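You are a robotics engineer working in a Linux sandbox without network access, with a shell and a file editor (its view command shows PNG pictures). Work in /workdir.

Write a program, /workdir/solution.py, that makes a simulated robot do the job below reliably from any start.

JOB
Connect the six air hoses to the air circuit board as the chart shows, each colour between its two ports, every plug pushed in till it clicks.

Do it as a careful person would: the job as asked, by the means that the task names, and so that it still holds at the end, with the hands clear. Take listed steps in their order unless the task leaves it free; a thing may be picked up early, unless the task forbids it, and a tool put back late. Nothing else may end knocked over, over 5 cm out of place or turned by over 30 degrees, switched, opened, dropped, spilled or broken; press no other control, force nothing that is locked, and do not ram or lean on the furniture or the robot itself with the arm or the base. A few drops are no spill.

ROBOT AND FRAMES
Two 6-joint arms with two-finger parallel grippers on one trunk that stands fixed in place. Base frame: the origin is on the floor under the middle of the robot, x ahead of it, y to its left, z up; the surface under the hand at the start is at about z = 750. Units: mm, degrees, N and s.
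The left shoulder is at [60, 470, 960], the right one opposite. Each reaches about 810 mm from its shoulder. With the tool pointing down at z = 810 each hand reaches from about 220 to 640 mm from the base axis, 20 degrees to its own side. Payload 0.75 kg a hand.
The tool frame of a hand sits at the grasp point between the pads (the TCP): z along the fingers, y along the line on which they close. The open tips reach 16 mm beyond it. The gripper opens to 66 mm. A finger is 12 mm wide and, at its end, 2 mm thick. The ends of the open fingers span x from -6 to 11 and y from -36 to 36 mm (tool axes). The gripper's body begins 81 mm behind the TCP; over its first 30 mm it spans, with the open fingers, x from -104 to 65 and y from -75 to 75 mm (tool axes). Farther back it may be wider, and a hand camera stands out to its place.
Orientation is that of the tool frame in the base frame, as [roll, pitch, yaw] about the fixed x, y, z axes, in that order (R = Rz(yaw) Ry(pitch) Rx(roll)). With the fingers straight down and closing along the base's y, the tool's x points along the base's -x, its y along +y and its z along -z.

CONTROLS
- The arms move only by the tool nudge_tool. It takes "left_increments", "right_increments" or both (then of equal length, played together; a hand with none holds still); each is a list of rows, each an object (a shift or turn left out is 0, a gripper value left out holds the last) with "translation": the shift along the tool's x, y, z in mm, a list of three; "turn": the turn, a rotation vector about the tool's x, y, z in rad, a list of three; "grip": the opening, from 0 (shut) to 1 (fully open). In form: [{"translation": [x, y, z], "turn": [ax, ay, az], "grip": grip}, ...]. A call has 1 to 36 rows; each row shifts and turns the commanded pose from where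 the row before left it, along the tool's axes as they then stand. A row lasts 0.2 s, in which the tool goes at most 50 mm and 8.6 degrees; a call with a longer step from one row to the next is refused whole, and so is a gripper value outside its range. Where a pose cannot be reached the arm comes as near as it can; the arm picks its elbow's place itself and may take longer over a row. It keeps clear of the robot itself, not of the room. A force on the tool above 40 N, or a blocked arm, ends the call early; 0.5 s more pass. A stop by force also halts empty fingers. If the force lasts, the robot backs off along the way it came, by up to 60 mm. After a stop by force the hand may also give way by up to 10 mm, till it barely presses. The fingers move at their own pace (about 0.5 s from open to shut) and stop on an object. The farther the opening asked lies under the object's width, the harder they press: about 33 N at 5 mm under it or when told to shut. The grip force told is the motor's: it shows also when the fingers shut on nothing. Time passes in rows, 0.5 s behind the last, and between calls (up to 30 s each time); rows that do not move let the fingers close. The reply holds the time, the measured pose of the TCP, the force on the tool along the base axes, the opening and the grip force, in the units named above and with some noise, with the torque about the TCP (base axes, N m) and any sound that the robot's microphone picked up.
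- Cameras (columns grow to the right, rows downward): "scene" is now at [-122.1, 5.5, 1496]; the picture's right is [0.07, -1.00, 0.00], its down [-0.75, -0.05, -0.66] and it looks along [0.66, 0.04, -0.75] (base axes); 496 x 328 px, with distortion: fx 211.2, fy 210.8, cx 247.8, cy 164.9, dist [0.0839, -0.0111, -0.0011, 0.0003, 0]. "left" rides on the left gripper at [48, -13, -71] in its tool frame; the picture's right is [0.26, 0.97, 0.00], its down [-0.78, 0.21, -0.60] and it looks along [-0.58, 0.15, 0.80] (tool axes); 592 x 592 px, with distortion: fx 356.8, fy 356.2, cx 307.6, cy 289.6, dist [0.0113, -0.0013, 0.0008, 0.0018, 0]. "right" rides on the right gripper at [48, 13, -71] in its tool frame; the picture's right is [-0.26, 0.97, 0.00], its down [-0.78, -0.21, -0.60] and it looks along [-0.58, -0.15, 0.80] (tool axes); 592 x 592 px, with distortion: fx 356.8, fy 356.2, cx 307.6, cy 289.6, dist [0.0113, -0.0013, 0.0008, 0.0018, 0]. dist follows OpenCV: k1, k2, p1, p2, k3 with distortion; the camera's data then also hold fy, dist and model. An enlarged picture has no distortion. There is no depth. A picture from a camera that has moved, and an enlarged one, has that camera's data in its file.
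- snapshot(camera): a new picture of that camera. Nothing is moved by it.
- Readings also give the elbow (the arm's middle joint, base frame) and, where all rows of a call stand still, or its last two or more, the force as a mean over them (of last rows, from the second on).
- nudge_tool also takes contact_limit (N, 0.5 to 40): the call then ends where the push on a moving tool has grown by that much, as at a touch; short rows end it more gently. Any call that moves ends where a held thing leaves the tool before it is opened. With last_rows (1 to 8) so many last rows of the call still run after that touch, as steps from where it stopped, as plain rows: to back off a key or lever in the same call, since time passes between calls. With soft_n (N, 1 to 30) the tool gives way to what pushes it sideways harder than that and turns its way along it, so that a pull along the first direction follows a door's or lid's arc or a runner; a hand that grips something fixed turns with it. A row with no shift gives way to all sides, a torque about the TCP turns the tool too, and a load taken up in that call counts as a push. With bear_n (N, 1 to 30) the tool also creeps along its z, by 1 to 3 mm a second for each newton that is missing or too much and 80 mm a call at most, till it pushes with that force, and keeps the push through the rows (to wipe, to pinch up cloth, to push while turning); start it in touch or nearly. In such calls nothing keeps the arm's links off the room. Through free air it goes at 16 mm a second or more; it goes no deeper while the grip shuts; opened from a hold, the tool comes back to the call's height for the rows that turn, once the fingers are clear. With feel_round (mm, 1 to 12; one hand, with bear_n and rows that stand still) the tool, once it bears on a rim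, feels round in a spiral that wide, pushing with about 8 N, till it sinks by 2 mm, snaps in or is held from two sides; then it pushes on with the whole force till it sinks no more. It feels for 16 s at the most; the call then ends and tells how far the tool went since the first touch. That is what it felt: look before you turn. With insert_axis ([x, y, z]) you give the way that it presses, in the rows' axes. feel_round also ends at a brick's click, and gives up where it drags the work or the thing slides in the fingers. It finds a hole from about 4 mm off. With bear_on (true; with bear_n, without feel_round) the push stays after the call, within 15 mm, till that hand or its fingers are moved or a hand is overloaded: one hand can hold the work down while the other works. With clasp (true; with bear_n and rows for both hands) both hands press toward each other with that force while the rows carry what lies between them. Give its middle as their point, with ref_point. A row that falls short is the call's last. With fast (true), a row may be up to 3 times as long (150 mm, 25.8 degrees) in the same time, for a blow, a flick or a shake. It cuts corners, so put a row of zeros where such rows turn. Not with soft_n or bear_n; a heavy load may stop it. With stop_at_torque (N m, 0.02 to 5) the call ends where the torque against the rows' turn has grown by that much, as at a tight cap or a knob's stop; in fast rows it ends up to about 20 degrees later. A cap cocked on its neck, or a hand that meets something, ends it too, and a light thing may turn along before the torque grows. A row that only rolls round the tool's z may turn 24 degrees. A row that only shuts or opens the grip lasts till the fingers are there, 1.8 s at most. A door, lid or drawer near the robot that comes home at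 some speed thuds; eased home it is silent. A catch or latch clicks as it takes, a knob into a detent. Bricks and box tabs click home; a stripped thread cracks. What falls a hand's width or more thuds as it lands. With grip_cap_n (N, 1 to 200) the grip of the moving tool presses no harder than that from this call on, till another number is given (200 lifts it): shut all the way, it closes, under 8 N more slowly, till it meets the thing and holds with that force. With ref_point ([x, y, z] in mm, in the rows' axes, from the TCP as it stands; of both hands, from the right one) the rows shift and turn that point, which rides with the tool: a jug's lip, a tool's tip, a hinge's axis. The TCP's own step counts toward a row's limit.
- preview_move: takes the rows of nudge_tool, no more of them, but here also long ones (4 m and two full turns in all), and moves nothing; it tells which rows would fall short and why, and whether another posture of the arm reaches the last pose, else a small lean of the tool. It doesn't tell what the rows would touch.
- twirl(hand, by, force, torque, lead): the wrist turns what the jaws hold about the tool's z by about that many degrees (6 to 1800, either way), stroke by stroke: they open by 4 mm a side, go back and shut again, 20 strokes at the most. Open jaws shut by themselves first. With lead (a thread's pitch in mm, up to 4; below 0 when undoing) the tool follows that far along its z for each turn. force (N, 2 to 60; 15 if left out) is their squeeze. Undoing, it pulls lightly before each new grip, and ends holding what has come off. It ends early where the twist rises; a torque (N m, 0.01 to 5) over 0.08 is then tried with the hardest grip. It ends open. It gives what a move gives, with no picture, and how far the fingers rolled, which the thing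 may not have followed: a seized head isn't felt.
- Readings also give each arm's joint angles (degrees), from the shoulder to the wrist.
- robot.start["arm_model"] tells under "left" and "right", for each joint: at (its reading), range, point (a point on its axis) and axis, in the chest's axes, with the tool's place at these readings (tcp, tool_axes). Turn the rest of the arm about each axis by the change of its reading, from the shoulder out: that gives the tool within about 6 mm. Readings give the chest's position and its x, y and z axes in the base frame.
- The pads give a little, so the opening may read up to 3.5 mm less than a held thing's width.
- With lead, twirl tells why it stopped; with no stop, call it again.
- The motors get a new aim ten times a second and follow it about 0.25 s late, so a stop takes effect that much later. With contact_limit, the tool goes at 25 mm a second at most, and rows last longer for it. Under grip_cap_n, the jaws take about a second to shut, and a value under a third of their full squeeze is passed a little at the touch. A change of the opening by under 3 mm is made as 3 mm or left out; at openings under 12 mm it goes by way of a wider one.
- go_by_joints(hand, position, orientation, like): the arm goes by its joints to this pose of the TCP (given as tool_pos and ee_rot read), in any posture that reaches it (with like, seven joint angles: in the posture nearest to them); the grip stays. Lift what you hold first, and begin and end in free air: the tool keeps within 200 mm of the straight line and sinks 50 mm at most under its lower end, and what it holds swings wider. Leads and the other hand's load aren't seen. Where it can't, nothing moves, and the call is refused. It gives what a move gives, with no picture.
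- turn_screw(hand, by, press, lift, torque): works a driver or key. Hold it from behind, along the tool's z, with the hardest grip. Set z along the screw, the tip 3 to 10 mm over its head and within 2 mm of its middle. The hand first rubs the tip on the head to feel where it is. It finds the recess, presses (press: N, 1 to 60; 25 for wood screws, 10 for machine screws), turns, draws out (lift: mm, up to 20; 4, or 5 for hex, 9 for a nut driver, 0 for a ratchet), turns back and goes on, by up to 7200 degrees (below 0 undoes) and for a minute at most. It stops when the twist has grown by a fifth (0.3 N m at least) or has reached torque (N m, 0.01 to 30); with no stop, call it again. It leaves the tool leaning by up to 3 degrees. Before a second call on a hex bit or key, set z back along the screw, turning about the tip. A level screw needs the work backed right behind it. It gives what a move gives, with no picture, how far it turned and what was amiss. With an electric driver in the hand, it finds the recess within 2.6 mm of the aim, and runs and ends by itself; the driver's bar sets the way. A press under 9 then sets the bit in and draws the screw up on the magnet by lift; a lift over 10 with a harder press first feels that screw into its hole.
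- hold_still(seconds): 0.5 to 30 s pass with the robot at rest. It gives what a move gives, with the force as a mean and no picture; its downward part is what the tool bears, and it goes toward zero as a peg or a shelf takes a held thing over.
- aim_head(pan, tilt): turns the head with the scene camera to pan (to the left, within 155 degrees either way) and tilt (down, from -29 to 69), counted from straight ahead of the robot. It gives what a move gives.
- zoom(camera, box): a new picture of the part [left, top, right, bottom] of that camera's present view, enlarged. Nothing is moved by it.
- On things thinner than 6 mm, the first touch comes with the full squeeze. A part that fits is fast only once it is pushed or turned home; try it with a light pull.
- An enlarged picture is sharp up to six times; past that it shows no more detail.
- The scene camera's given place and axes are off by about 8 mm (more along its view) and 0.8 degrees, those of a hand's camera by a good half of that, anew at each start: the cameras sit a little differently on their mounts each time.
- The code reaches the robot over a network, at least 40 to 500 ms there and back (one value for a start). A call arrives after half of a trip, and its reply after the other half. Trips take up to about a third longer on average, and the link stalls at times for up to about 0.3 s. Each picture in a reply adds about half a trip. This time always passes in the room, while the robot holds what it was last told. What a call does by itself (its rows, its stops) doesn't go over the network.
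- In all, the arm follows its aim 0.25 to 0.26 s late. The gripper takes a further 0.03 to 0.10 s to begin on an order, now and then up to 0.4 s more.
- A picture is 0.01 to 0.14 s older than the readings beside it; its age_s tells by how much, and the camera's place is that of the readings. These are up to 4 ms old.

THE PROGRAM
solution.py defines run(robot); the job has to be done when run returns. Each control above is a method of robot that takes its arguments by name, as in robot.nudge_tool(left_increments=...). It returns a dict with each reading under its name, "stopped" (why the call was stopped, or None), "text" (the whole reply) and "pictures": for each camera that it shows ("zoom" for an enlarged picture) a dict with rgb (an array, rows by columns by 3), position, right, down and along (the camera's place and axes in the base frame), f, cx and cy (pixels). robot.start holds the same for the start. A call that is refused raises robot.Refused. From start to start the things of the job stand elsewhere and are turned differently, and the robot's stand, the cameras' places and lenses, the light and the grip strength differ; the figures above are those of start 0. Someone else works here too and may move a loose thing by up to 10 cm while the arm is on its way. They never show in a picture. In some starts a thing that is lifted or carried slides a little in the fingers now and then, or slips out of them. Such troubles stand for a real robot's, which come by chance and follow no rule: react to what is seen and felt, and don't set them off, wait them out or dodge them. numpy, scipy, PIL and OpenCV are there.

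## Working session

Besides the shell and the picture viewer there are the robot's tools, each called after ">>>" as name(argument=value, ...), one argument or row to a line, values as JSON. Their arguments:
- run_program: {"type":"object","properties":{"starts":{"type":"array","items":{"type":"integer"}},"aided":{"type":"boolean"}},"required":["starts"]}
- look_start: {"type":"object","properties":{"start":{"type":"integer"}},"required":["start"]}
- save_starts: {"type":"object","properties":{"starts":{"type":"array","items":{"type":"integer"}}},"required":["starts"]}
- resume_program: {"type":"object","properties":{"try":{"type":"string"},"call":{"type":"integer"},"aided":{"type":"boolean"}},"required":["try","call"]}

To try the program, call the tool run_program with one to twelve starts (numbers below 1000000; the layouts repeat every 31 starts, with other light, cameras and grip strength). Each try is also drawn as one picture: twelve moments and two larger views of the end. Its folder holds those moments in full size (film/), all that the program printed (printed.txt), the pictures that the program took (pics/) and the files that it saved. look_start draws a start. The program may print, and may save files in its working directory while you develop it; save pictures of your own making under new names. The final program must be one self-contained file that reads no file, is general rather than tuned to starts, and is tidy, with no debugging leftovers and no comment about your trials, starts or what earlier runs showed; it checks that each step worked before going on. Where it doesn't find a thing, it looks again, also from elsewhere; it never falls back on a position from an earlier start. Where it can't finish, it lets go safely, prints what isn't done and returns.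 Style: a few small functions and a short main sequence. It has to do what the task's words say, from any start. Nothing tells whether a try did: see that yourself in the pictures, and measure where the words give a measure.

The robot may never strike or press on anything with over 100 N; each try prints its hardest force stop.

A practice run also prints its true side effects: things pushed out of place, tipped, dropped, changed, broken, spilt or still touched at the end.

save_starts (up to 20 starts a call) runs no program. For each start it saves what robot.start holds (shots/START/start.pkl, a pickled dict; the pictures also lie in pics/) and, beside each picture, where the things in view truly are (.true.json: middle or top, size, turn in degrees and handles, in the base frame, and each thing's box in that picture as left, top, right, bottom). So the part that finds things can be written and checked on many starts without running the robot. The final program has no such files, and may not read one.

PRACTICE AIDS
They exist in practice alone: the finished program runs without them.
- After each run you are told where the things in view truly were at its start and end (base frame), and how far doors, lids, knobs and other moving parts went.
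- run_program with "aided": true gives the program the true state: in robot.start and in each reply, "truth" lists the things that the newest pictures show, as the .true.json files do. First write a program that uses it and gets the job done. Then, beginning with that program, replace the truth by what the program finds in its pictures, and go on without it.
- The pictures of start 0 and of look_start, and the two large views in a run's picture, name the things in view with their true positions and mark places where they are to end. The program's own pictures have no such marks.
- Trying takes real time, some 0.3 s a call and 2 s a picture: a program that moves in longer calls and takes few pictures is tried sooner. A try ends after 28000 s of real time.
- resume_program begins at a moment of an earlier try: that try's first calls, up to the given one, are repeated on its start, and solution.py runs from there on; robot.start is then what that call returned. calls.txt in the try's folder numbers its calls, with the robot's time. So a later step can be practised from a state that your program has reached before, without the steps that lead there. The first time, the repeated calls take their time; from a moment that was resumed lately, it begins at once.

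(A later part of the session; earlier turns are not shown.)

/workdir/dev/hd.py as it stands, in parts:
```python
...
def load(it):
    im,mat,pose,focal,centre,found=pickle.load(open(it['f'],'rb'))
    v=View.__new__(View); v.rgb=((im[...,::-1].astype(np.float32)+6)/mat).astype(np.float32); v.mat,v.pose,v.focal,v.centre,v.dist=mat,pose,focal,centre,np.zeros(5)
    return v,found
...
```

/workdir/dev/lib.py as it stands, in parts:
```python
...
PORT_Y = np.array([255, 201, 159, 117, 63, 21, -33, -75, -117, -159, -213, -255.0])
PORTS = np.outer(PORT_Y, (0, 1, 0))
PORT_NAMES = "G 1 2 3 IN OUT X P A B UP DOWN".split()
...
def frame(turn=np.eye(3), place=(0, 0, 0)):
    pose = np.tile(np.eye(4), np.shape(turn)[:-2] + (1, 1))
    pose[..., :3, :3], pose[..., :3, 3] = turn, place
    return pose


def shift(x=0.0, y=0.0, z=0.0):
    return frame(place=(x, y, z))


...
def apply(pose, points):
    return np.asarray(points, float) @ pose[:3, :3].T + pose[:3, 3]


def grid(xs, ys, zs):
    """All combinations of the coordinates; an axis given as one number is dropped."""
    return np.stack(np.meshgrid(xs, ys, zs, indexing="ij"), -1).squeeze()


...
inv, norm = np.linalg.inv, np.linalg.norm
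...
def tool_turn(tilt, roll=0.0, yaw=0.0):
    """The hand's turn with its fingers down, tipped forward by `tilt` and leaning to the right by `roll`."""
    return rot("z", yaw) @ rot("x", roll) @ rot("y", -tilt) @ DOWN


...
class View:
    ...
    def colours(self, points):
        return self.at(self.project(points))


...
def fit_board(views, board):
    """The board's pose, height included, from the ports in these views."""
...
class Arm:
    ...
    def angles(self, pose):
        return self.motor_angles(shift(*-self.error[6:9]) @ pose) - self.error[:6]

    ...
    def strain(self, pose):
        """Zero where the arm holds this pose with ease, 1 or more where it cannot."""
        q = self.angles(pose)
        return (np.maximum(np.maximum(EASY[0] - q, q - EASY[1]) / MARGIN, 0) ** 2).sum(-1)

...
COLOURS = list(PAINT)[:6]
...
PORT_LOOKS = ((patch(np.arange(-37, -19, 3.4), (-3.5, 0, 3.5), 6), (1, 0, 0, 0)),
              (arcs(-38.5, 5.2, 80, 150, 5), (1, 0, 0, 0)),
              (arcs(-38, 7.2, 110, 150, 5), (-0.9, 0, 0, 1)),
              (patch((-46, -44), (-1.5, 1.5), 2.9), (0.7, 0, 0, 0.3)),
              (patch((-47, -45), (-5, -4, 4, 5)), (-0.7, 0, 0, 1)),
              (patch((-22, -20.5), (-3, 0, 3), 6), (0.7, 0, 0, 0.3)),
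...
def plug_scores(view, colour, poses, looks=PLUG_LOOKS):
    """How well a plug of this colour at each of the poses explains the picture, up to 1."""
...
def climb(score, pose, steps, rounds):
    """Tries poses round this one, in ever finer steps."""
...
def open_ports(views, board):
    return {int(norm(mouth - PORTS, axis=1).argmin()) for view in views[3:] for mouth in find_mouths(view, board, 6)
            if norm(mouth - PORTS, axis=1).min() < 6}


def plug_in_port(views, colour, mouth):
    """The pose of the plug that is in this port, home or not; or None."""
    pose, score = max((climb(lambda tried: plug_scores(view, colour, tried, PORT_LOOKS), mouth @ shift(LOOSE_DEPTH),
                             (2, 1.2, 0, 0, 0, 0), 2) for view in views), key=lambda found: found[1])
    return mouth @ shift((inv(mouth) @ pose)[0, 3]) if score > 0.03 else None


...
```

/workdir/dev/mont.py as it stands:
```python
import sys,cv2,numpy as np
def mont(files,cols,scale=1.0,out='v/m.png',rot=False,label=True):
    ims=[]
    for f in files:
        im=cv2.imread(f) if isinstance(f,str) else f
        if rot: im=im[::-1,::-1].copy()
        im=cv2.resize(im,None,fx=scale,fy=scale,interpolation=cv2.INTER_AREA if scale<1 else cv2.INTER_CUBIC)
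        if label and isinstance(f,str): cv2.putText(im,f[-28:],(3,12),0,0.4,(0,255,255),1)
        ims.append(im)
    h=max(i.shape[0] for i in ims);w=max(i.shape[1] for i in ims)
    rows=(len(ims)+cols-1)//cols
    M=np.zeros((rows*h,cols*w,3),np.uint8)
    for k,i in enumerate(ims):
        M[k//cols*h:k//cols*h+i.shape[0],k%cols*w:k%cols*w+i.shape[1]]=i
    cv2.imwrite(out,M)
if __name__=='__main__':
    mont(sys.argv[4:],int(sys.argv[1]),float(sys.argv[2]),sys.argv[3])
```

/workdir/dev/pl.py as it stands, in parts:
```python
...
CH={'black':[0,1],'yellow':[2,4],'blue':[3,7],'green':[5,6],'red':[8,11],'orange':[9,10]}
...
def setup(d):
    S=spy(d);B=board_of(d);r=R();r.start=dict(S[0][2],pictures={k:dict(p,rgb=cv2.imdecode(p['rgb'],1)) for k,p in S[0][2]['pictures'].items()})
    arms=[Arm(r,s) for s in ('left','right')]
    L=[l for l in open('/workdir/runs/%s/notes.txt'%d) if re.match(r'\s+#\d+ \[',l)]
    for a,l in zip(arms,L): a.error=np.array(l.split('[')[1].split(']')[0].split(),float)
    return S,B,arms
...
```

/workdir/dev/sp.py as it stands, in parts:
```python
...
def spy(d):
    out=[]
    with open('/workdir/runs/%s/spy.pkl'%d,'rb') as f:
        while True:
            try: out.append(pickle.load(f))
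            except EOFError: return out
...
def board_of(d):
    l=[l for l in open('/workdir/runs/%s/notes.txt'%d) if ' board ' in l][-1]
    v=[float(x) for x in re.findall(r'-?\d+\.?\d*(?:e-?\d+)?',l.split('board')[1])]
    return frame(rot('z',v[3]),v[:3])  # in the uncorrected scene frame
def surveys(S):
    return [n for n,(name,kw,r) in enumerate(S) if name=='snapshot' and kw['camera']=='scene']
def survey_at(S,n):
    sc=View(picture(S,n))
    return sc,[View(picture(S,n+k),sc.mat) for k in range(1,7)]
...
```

View /workdir/v/m.png

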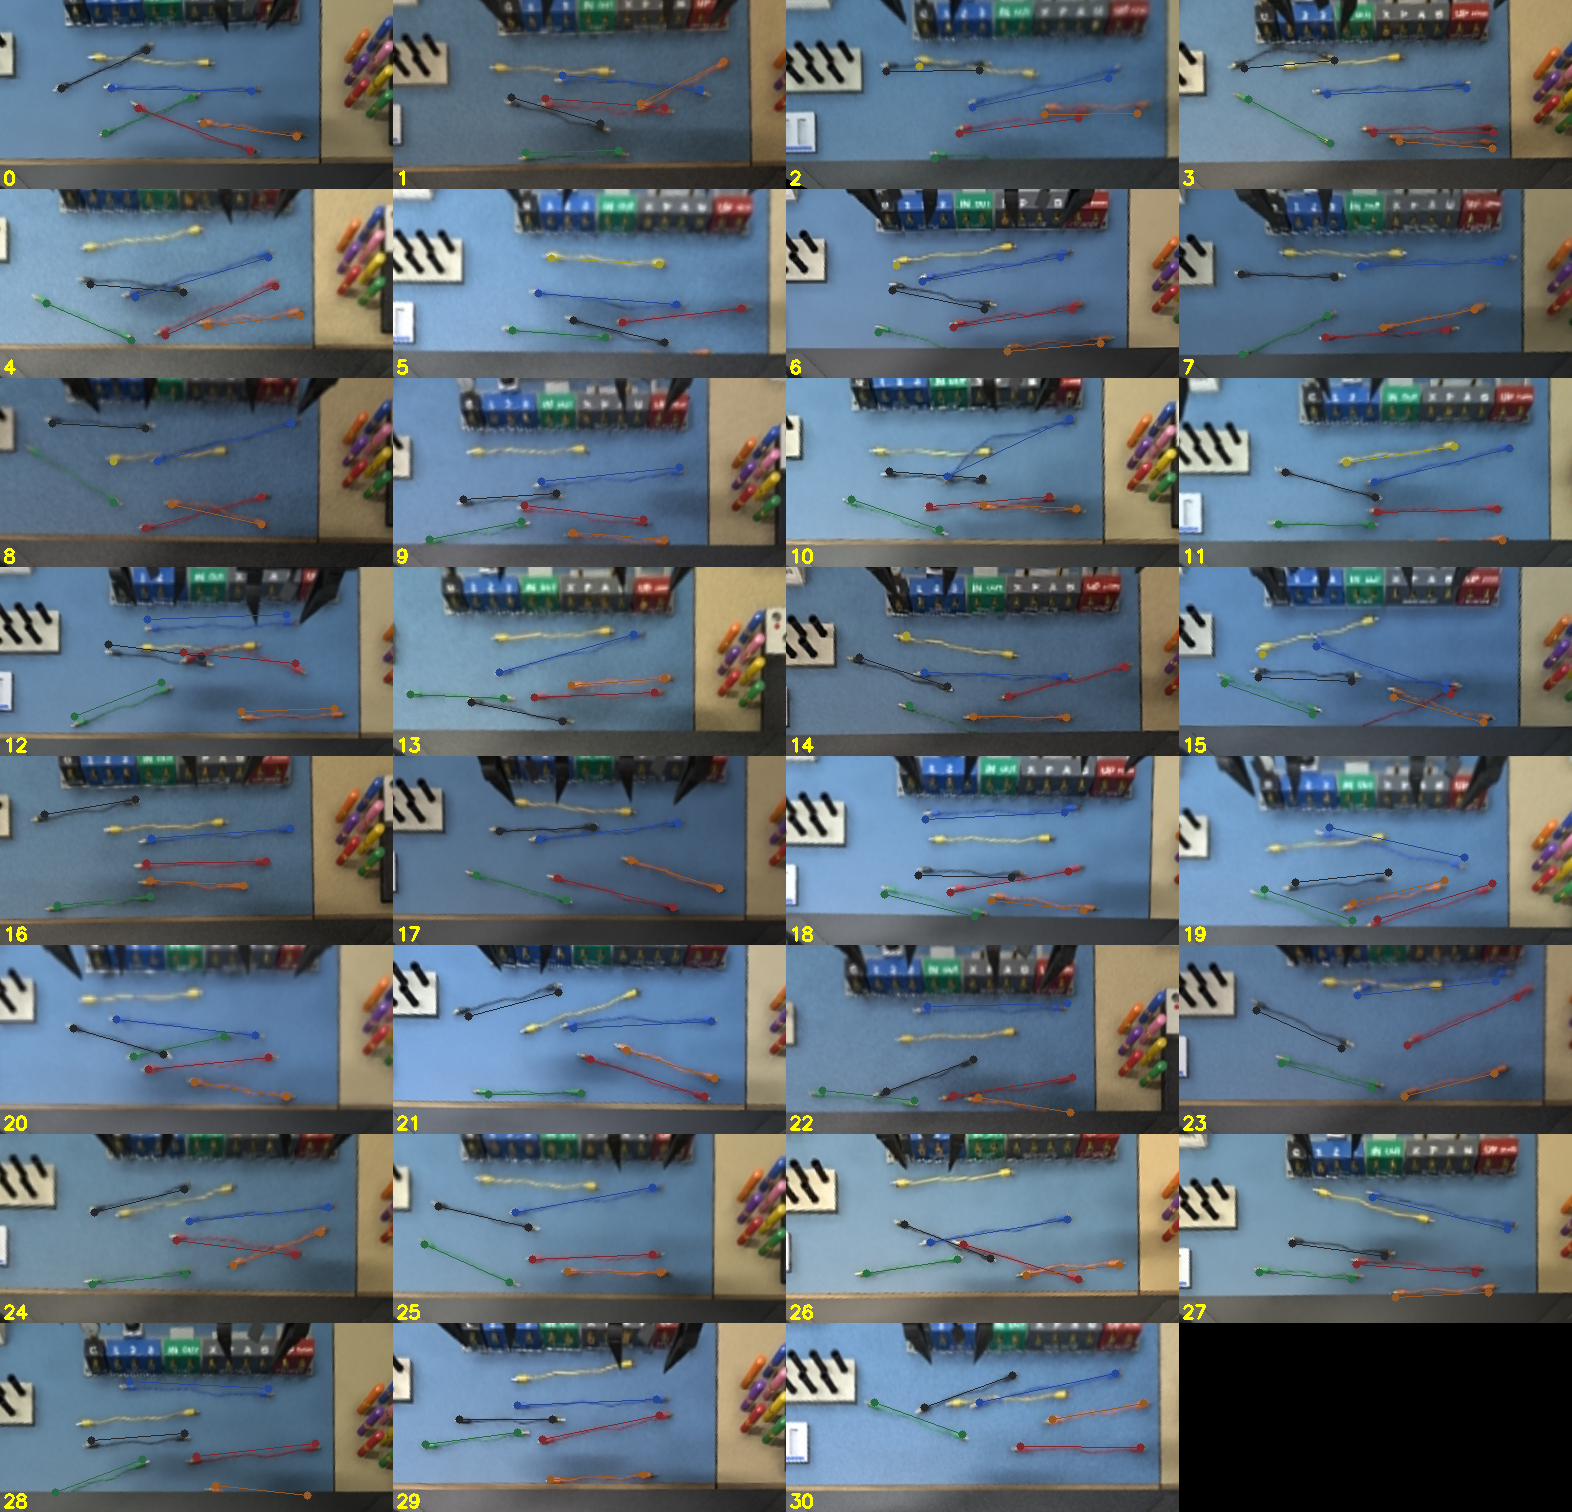

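```bash
cd /workdir && cat > dev/sw.py <<'E'
"""how far plugs of other hoses moved in each step, and where the tail lay (board frame)"""
import sys; sys.path.insert(0,'/workdir/dev')
from sp import *
for d in sorted(sum((glob.glob('runs/%s*'%a if '_' not in a else 'runs/'+a) for a in sys.argv[1].split(',')),[])):
    d=d[5:];S=spy(d);B=board_of(d);ns=surveys(S)
    steps=[(int(l.split()[1][1:]),l.split()[3],l.split()[4]) for l in open('runs/%s/notes.txt'%d) if l.startswith('STEP')]
    def plugs(n):
        T={}
        for k in range(7):
            for x in S[n+k][2].get('truth') or []:
                if x['name'].endswith('plug'):
                    p=apply(inv(B),x['centre']);L=T.setdefault(x['name'].split()[0],[])
                    if all(norm(p-q)>5 for q in L): L.append(p)
        return T
    out=[]
    for c,col,port in steps:
        a=max(n for n in ns if n<=c);b=[n for n in ns if n>c]
        if not b: continue
        A,Z=plugs(a),plugs(b[0]);s=''
        for o in A:
            if o!=col and o in Z:
                for q in Z[o]:
                    m=min(A[o],key=lambda p:norm(p-q))
                    if len(A[o])==2 and norm(m-q)>15: s+=' %s%+d,%+d(x%d)'%(o[:3],*(q-m)[:2],q[0])
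        tail=[q for q in Z.get(col,[]) if q[0]<-30]
        if tail or s: out.append('%s>%s%s%s'%(col[:3],port,' t%d'%tail[0][0] if tail else '',s))
    print(d,'edge %d'%(205-B[0,3]),' | '.join(out))
E
python3 dev/sw.py 038,039,040
```

```text
038_start0 edge -360 bla>G t-74 | bla>1 t-208 | yel>2 bla-116,-25(x-131) | yel>2 bla+19,-46(x-112) | blu>P t-156 | ora>UP t-233 | gre>OUT t-197 red+46,-16(x-158) red+43,-4(x-276) | gre>X red+141,-19(x-134) | red>DOWN t-128 | red>A t-128
038_start1 edge -338 blu>P t-94 | ora>UP t-176 | bla>G t-213 | red>DOWN t-174 | gre>X t-216
038_start10 edge -343 blu>P t-162 | blu>3 t-189 | bla>G t-207 | bla>1 t-207 | yel>2 t-111 | yel>2 t-111 | yel>IN t-117 | red>DOWN t-210 | ora>UP t-218 | ora>B t-218 | ora>B t-161 | gre>OUT t-239
038_start12 edge -331 blu>P t-35 | ora>UP t-271 | ora>B t-206 | red>DOWN t-102 | red>A t-137 blu-101,-62(x-89) | blu>3 t-126 | blu>3 t-121 | bla>G t-175 | gre>OUT t-213 | gre>X t-179 | gre>X t-154
038_start15 edge -321 blu>3 t-197 | bla>G t-212 | gre>OUT t-30 | gre>X t-30 | red>DOWN t-256 | ora>UP t-227
038_start27 edge -312 bla>G t-197 | blu>3 t-150 | blu>3 t-152 | red>DOWN t-238 | red>DOWN t-218 | red>A t-218 | ora>UP t-242 | gre>X t-209
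038_start28 edge -288 bla>G t-184 | bla>1 t-182 | bla>1 t-182 | yel>2 t-89 | red>DOWN t-190 | gre>X t-251 | gre>X t-210 | ora>B t-142 | ora>B t-214 | ora>UP t-186
038_start8 edge -359 bla>G t-168 | blu>P t-174 | bla>G t-133 | bla>1 t-130 | gre>OUT t-130 | gre>X t-172 | ora>UP t-226 | red>DOWN t-250 | yel>IN t-229 bla-187,-168(x-206) bla-198,-148(x-218) | yel>IN t-63 | bla>G t-203 | yel>IN t-272 bla-20,-22(x-244) bla-56,-4(x-280) | bla>G t-244 | yel>2 t-238 gre+0,+28(x-19) gre-30,+98(x-49) bla+34,+2(x-209) bla+19,+16(x-225) | yel>IN bla+59,+29(x-150) bla+16,+17(x-193) | yel>IN t-150 | yel>IN t-150 | yel>IN t-145 | yel>IN t-145 | yel>IN t-145 | yel>IN bla-8,+22(x-165) bla-19,+66(x-176)
039_start18 edge -311 blu>3 t-271 | blu>P t-275 | blu>3 t-194 | blu>3 t-194 | blu>3 t-194 | blu>3 t-194 | blu>3 t-194 | blu>3 t-168 | blu>3 t-155 | blu>3 bla+18,+0(x-169) | bla>G t-216 | red>DOWN t-265 ora-15,-76(x-273) ora-3,-70(x-279) | ora>UP t-248 | gre>OUT t-256 | gre>X t-193
039_start2 edge -325 blu>P t-145 | bla>G t-31 | yel>2 t-57 bla-39,+7(x-160) | yel>2 t-47 bla-26,+16(x-187) | yel>2 t-41 | yel>2 t-42 | blu>3 t-45 | blu>P t-137 | yel>2 t-32 bla+17,-17(x-183) blu+11,+38(x-126) | bla>1 t-34 blu-1,+20(x-127) yel-8,+20(x-149) | yel>IN t-32 blu+17,-34(x-110) | blu>3 t-32 | ora>UP t-215 | red>DOWN t-274 | red>A t-33 | ora>UP t-271 | ora>B t-33 | gre>OUT t-32 | gre>X t-32 | gre>X t-247 | gre>X t-249 | gre>X t-251 | gre>X t-250 | gre>X t-251 | gre>X t-240 | gre>X t-32 | gre>X t-32
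039_start20 edge -353 bla>G t-236 | blu>3 t-98 | blu>3 t-187 gre-35,-30(x-241) gre-48,-30(x-204) red-15,-6(x-257) | gre>X t-231 blu+40,-57(x-85) | blu>P t-182 | blu>3 t-141 | red>DOWN t-263 ora-10,-79(x-287) ora-14,-76(x-326) | ora>B t-220 | ora>UP t-246
039_start22 edge -299 blu>3 t-60 | blu>P t-177 | yel>IN bla+32,+86(x-131) bla+172,-24(x9) | red>DOWN t-246 | bla>1 t-147 | gre>OUT t-238 | bla>1 t-198 | bla>1 t-162 | ora>B t-236 | ora>UP t-224
039_start23 edge -375 
039_start26 edge -355 blu>P t-196 | blu>3 t-199 | bla>G t-227 gre-2,+18(x-282) gre-13,+17(x-268) | ora>UP t-248 red+37,-10(x-169) red+73,-17(x-227) | red>DOWN t-271 | gre>OUT t-246 | gre>X t-220
039_start5 edge -301 yel>IN t-63 | blu>P t-188 | bla>G t-249 | red>DOWN t-241 | gre>X t-239 ora+77,-48(x-220) ora-2,-33(x-291) | gre>OUT t-246 ora-2,-23(x-223) | ora>UP t-241
039_start8 edge -359 bla>1 t-113 | blu>P t-155 | yel>IN t-179 | gre>OUT t-257 ora+23,-3(x-231) red-29,-10(x-347) | gre>X t-254 | gre>X t-246 ora-13,-6(x-307) | ora>UP t-293 | red>DOWN ora-28,+43(x-321) | ora>UP t-245
040_start18 edge -302 blu>3 t-35 | blu>3 t-35 | gre>OUT t-248 ora+16,-2(x-226) | blu>P t-50 | blu>3 t-54 | blu>3 t-48 | blu>3 t-52 | blu>3 t-53 | blu>3 t-52 | blu>3 t-48 | blu>3 t-48 | red>DOWN t-218 | bla>G t-221 | ora>UP t-226 | blu>3 t-49 | blu>3 t-49 | blu>3 t-52 | blu>3 t-53 | blu>3 t-47 | blu>3 t-47 | blu>3 t-49 | blu>3 t-45 | blu>3 t-45
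040_start2 edge -316 blu>P t-163 | bla>1 t-88 | yel>IN t-88 | yel>2 bla-201,+0(x-223) | bla>G t-228 | bla>G t-206 | ora>UP t-189 | red>DOWN t-246 | gre>OUT t-255 | gre>X t-234
040_start22 edge -301 blu>3 t-59 | yel>2 blu-26,+25(x-86) | red>DOWN t-235 | gre>OUT t-247 | bla>G t-222 | ora>B t-235 | ora>UP t-210
040_start23 edge -354 red>DOWN t-189 | blu>P t-53 | red>A blu-51,+19(x-256) | blu>3 t-269 | bla>G t-214 | ora>UP t-242 | gre>OUT t-250 | gre>X t-223
040_start3 edge -309 bla>1 t-43 | bla>G t-67 | blu>3 t-127 | gre>OUT t-255 | red>DOWN t-218 | ora>UP t-231
040_start4 edge -355 bla>G t-226 | blu>P t-211 | red>DOWN t-256 | ora>UP t-236 | gre>OUT t-251
040_start6 edge -312 blu>3 t-78 | bla>G t-234 | red>DOWN t-238 | ora>UP t-246 | gre>OUT t-258
040_start8 edge -352 bla>1 t-57 | blu>P t-151 | gre>OUT t-245 ora-17,+0(x-264) ora-26,+3(x-322) red-14,+34(x-240) | red>DOWN t-316
```

```bash
cd /workdir && cat > dev/slip.py <<'E'
import sys; sys.path.insert(0,'/workdir/dev')
from sp import *
for d in sorted(sum((glob.glob('runs/%s*'%a if '_' not in a else 'runs/'+a) for a in sys.argv[1].split(',')),[])):
    d=d[5:];S=spy(d)
    for side in ('left','right'):
        last=None;held=0
        for n,(name,kw,r) in enumerate(S):
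            if not r or side+'_gripper_width' not in r: continue
            w=r[side+'_gripper_width'];rows=kw.get(side+'_increments') or []
            g=[x['grip'] for x in rows if 'grip' in x]
            if g and g[0]==0 and 8<w<14: held=n
            if last and 8<last[1]<14 and w<7 and not g:
                print(d,side,'#%d'%n,'+%d'%(n-held),len(rows),'rows z %d->%d'%(last[2][2],r[side+'_tool_pos'][2]),'w %.1f'%w,[l[:110] for l in r['text'].split('\n') if l.startswith(('heard','stopped'))])
            last=(n,w,r[side+'_tool_pos'])
E
python3 dev/slip.py 037,038,039,040 2>&1 | cut -c1-220
```

```text
037_start0 left #501 +18 1 rows z 816->818 w 0.0 []
037_start0 right #308 +27 1 rows z 806->815 w 0.0 ['stopped in row 1 (right hand): the held thing left the tool; the commanded pose is now the measured one']
037_start1 right #448 +25 1 rows z 810->823 w 0.0 ['stopped in row 1 (right hand): the held thing left the tool; the commanded pose is now the measured one']
038_start0 left #225 +3 7 rows z 832->837 w 2.2 ['heard: pop, thud', 'stopped in row 4 (left hand): the force on the tool passed its limit at 40 N (the readings are from after the ']
038_start10 left #316 +2 2 rows z 794->839 w 0.0 ['stopped in row 2 (left hand): the held thing left the tool; the commanded pose is now the measured one']
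038_start12 right #971 +7 4 rows z 835->779 w 0.0 ['stopped in row 4 (right hand): the held thing left the tool; the commanded pose is now the measured one']
039_start2 left #298 +5 5 rows z 844->851 w 0.0 ['stopped in row 5 (left hand): the held thing left the tool; the commanded pose is now the measured one']
039_start26 left #301 +1 1 rows z 770->781 w 0.0 ['stopped in row 1 (left hand): the held thing left the tool; the commanded pose is now the measured one']
```

```bash
cd /workdir && cp -r src /tmp/src_040b && cat > /tmp/a.py <<'E'
import sys,json; sys.path.insert(0,'/workdir/dev')
from pl import *
D={}
for k in range(31):
    t=json.load(open('shots/%d/pics/000_scene.true.json'%k)); t=t if isinstance(t,list) else t['things']
    for c in COLOURS:
        ps=[np.array(x['centre']) for x in t if x['name']==c+' hose plug']
        if len(ps)==2: D.setdefault(c,[]).append(norm(ps[0]-ps[1])+46)
for c in D: print(c,np.ptp(PORT_Y[CH[c]]),np.percentile(D[c],[0,10,50,100]))
S,B,arms=setup('040_start8');a=arms[0];print(a.upper,a.fore,a.hand,a.shoulder)
for z in (1050,1150,1220):
  for tilt in (25,55,75):
    print(z,tilt,[ [round(float(a.strain(frame(tool_turn(tilt),(x,y,z)))),1) for y in (400,250,100,-50,-200)] for x in (330,420)], a.angles(frame(tool_turn(tilt),(380,100,z))))
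E
python3 /tmp/a.py
```

```text
black 54.0 [278.9 287.4 288.  288.9]
blue 192.0 [395.8 406.4 407.9 408.7]
green 54.0 [287.4 287.6 288.2 288.6]
red 138.0 [339.5 357.3 358.  359.2]
orange 54.0 [286.5 287.5 288.  288.7]
yellow 96.0 [328.1 328.2 328.3 328.5]
305.89092827346155 299.97996599773126 199.7180262269783 [ 60.1 470.  960. ]
1050 25 [[0.0, 0.0, 0.0, 4.1, 4.1], [0.0, 0.0, 0.0, 4.1, 4.1]] [-57.5  27.3  63.1  23.8  78.6 -58.1]
1050 55 [[0.0, 0.0, 0.0, 0.2, 4.1], [0.0, 0.0, 0.0, 1.1, 4.1]] [-67.1  22.1  83.3  60.5  65.  -88.1]
1050 75 [[0.2, 0.0, 0.0, 0.0, 4.1], [0.3, 0.0, 0.0, 0.1, 4.1]] [ -71.    24.6   92.6   86.7   69.1 -111.3]
1150 25 [[0.0, 0.0, 0.0, 4.2, 4.1], [0.0, 0.0, 1.0, 4.1, 4.1]] [-57.5  31.7  36.9  23.4  98.9 -50.2]
1150 55 [[0.1, 0.0, 0.0, 4.1, 4.1], [0.0, 0.0, 0.0, 4.1, 4.1]] [-67.1  19.9  67.   54.3  75.6 -71.7]
1150 75 [[0.4, 0.0, 0.0, 0.4, 4.1], [0.0, 0.0, 0.0, 1.6, 4.1]] [-71.   18.7  80.7  79.6  71.9 -92.3]
1220 25 [[0.0, 0.0, 3.4, 4.4, 4.2], [0.0, 0.1, 4.4, 4.2, 4.1]] [-57.5  45.2  -0.4  26.3 120.9 -40.6]
1220 55 [[0.0, 0.0, 0.0, 4.1, 4.1], [0.0, 0.0, 0.1, 4.1, 4.1]] [-67.1  22.7  49.6  52.   84.9 -60.1]
1220 75 [[0.3, 0.0, 0.0, 4.1, 4.1], [0.0, 0.0, 0.0, 4.1, 4.1]] [-71.   18.   68.2  75.4  75.3 -78.9]
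```

```bash
cd /workdir && grep -n "heard\|STOP" runs/040_start18/notes.txt | grep -v snap | cut -c1-150; tail -22 runs/040_start18/notes.txt | cut -c1-170; cat > /tmp/a.py <<'E'
import sys; sys.path.insert(0,'/workdir/dev')
from pl import *
from mont import mont
d='040_start18';S=spy(d);B=board_of(d);ims=[]
for n in surveys(S)[-4:]:
    sc,vs=survey_at(S,n)
    print(n,open_ports(vs,B),[ (PORT_NAMES[p],(lambda q:None if q is None else round((inv(B)@q)[0,3],1))(plug_in_port(vs[3:],c,B@shift(*PORTS[p])))) for c in CH for p in CH[c]])
    P=apply(B,grid(np.arange(30,-90,-.3),np.arange(280,90,-.3),0))
    im=np.maximum(vs[3].colours(P),vs[4].colours(P));ims.append(np.clip(im*sc.mat-6,0,255).astype('u1')[...,::-1].copy())
mont(ims,2,1)
E
python3 /tmp/a.py
```

```text
106:  #499 STOP left ['stopped in row 5 (left hand): the force on the tool passed its limit at 40 N (the readings are from after the stop); the comman
207:  #1031 STOP left ['stopped in row 4 (left hand): the force on the tool passed its limit at 40 N (the readings are from after the stop); the comma
218:  #1081 heard: pop
  #1021 waits {'blue105': 0}
STEP #1021 t=1223 blue 3 left cost 1.5 [461.9  87.7] 48 tilt 15 roll 0  0  seated 11 failed 16
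  #1024 look (array([ 1. ,  0.2, -0. ]), 45)
  #1031 STOP left ['stopped in row 4 (left hand): the force on the tool passed its limit at 40 N (the readings are from after the stop); the commanded pose is now the mea
  #1033 down 2 [-2.4  0.5 11.5] [-14.5, 5.0, 20.1]
  #1035 width 0.0
  #1047 waits {'blue101': 0}
STEP #1047 t=1250 blue 3 right cost 7.5 [465.8  85.2] 45 tilt 35 roll 10  20  seated 11 failed 17
  #1050 look (array([ 0.7, -2.8, -6. ]), 26)
  #1057 down 6 [ 9.1 -8.8 23.7] [0.4, -15.5, 15.1]
  #1059 width 0.0
  #1071 waits {'blue102': 0}
STEP #1071 t=1278 blue 3 left cost 2.8 [466.   85.5] 45 tilt 25 roll 0  0  seated 11 failed 18
  #1074 look (array([-0.1,  4.6,  9. ]), 31)
  #1081 heard: pop
  #1083 down -2 [ 2.3 -1.7  1.2] [2.5, -3.4, 13.3]
  #1085 width 10.8
  #1090 cal left 1 0.8 1.4 True
  #1091 held [-3.1 -0.1  0.9  0.   0.1] 0.85 0.67
  #1104 enter [-5.1 -0.3 -0.3] [ 1.5 -0.1  0.6] [ 5.7 -0.4  0.3]
  #1108 heard: snap
  #1112 push 16:0.6,0.1 18:2.8,1.2 20:4.8,1.3 True pull -0.1
990 {3} [('G', np.float64(12.0)), ('1', np.float64(12.0)), ('2', np.float64(12.0)), ('IN', np.float64(12.0)), ('3', None), ('P', np.float64(12.0)), ('OUT', np.float64(12.0)), ('X', np.float64(12.0)), ('A', np.float64(12.0)), ('DOWN', np.float64(12.0)), ('B', np.float64(12.0)), ('UP', np.float64(12.0))]
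1015 {3} [('G', np.float64(12.0)), ('1', np.float64(12.0)), ('2', np.float64(12.0)), ('IN', np.float64(12.0)), ('3', None), ('P', np.float64(12.0)), ('OUT', np.float64(12.0)), ('X', np.float64(12.0)), ('A', np.float64(12.0)), ('DOWN', np.float64(12.0)), ('B', np.float64(12.0)), ('UP', np.float64(12.0))]
1041 {3} [('G', np.float64(12.0)), ('1', np.float64(12.0)), ('2', np.float64(12.0)), ('IN', np.float64(12.0)), ('3', None), ('P', np.float64(12.0)), ('OUT', np.float64(12.0)), ('X', np.float64(12.0)), ('A', np.float64(12.0)), ('DOWN', np.float64(12.0)), ('B', np.float64(12.0)), ('UP', np.float64(12.0))]
1065 {3} [('G', np.float64(12.0)), ('1', np.float64(12.0)), ('2', np.float64(7.0)), ('IN', np.float64(12.0)), ('3', None), ('P', np.float64(12.0)), ('OUT', np.float64(12.0)), ('X', np.float64(12.0)), ('A', np.float64(12.0)), ('DOWN', np.float64(12.0)), ('B', np.float64(12.0)), ('UP', np.float64(12.0))]
```

View /workdir/v/m.png

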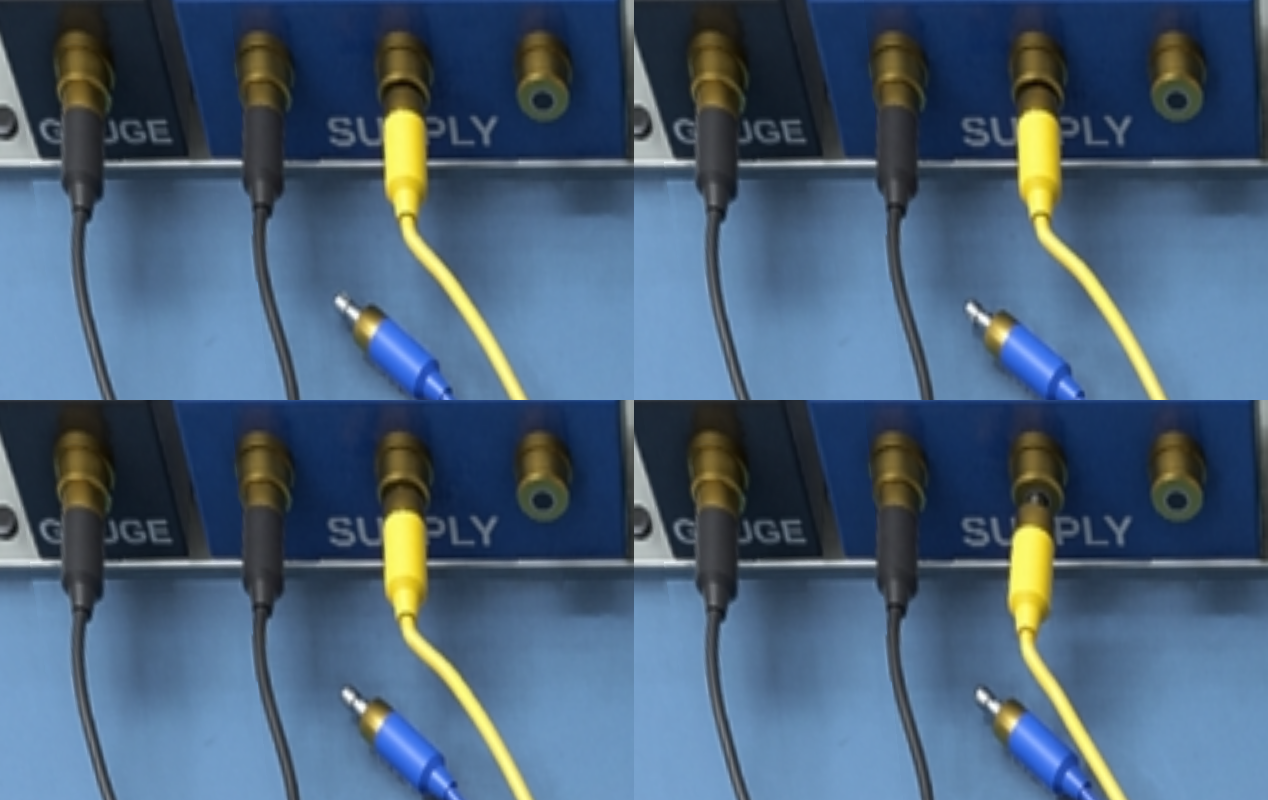

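```bash
cd /workdir && cat > dev/dep.py <<'E'
import sys; sys.path.insert(0,'/workdir/dev')
from pl import *
def depth(views,colour,mouth):
    pose, score = max((climb(lambda tried: plug_scores(view, colour, tried, PORT_LOOKS), mouth @ shift(8),
                             (2.5, 1.2, 0, 0, 0, 0), 2) for view in views), key=lambda found: found[1])
    return (inv(mouth)@pose)[0,3],score
for d in sorted(sum((glob.glob('runs/%s*'%a if '_' not in a else 'runs/'+a) for a in sys.argv[1].split(',')),[])):
    d=d[5:];S=spy(d);n=surveys(S)[0]
    sc,vs=survey_at(S,n);B=fit_board(vs[3:],board_of(d))
    for n in surveys(S)[-1:]:
        sc,vs=survey_at(S,n);E=open_ports(vs,B)
        r={p:depth(vs[3:],c,B@shift(*PORTS[p])) for c in CH for p in CH[c]}
        print(d,' '.join('%s%.1f/%02d'%('*'*(p in E),r[p][0],100*r[p][1]) for p in range(12)))
E
python3 dev/dep.py 038,039,040
```

```text
038_start0 14.3/24 11.8/34 13.0/56 11.8/68 14.2/64 13.0/74 13.0/73 11.8/61 13.0/33 13.0/69 13.0/69 13.0/64
038_start1 11.7/25 11.8/37 13.0/58 13.0/64 14.2/56 13.0/71 11.8/71 11.8/58 13.0/59 14.2/49 15.5/27 14.2/39
038_start10 14.2/25 14.2/32 14.2/25 13.0/60 14.2/35 13.0/72 13.0/70 13.0/61 13.0/78 14.2/50 13.0/54 13.0/59
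038_start12 13.0/29 14.2/36 14.2/62 13.0/66 13.0/66 13.0/72 13.0/78 11.8/66 13.0/67 13.0/73 14.2/61 14.2/51
038_start15 13.0/25 13.0/43 13.0/64 11.8/62 13.0/57 11.8/76 11.8/72 10.5/74 13.0/71 14.3/69 14.3/45 13.0/59
038_start27 13.0/27 13.0/33 14.3/49 13.0/75 14.3/57 13.0/71 11.8/69 11.8/64 13.0/72 13.0/63 13.0/57 13.0/61
038_start28 13.0/22 13.0/30 14.3/63 13.0/70 14.3/66 13.0/70 11.8/70 13.0/62 13.0/66 13.0/70 14.3/62 13.0/66
038_start8 *15.5/02 *15.5/01 14.3/55 14.3/01 *15.5/00 *11.8/00 *15.5/00 11.8/67 13.0/62 14.3/68 14.3/49 13.0/52
039_start18 13.0/28 11.7/23 14.2/41 13.0/59 14.2/49 11.7/73 13.0/71 11.7/64 13.0/76 13.0/59 13.0/63 13.0/69
039_start2 9.3/25 13.0/33 13.0/59 13.0/02 13.0/68 11.8/77 11.8/78 11.8/63 13.0/65 13.0/69 14.2/48 13.0/59
039_start20 13.0/29 14.2/37 13.0/62 11.8/63 13.0/58 11.8/72 13.0/74 11.8/67 13.0/77 14.3/72 13.0/56 13.0/57
039_start22 *15.5/00 13.0/30 14.3/63 11.7/69 14.3/65 11.7/74 13.0/73 11.8/65 13.0/64 13.0/71 14.2/65 13.0/56
039_start23 *15.5/05 *14.2/02 15.5/00 *3.0/00 *15.5/00 4.3/00 *14.2/00 *15.5/00 *15.5/00 *15.5/00 *14.3/00 *13.0/00
039_start26 13.0/29 13.0/42 14.2/15 13.0/64 14.2/19 11.8/71 13.0/66 11.8/63 13.0/63 14.2/14 14.2/15 13.0/62
039_start5 13.0/31 13.0/33 14.3/33 13.0/61 14.2/40 13.0/79 11.7/75 11.8/58 13.0/67 14.2/47 14.2/50 13.0/60
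039_start8 11.8/24 13.0/39 14.2/59 13.0/62 14.3/61 11.8/81 13.0/77 11.8/58 *15.5/00 14.3/74 14.2/49 13.0/49
040_start18 13.0/23 13.0/33 8.0/26 *8.0/00 13.0/45 11.8/80 13.0/70 11.8/64 13.0/69 14.3/66 13.0/58 13.0/67
040_start2 11.8/26 11.8/34 13.0/66 11.8/67 13.0/63 11.7/74 11.8/72 11.7/65 13.0/68 13.0/66 13.0/66 13.0/59
040_start22 13.0/21 13.0/29 14.3/60 11.8/63 14.3/64 13.0/72 13.0/73 11.7/72 13.0/66 13.0/65 14.2/64 13.0/53
040_start23 11.8/32 13.0/39 13.0/65 11.7/61 14.2/60 11.7/76 13.0/72 11.7/61 13.0/73 14.2/64 11.7/54 13.0/55
040_start3 13.0/27 13.0/34 14.3/57 11.8/62 14.2/59 13.0/76 13.0/71 13.0/59 13.0/70 13.0/73 14.3/58 13.0/62
040_start4 13.0/29 13.0/38 14.3/18 11.8/64 14.2/25 13.0/73 13.0/76 11.7/64 13.0/63 14.2/32 14.2/34 13.0/64
040_start6 13.0/26 13.0/36 13.0/59 13.0/60 13.0/59 13.0/66 13.0/79 13.0/59 13.0/82 14.2/68 13.0/60 13.0/66
040_start8 13.0/26 13.0/33 14.2/56 11.7/65 14.2/61 11.7/73 11.8/78 11.8/60 13.0/70 *15.5/00 *15.5/00 13.0/44
```

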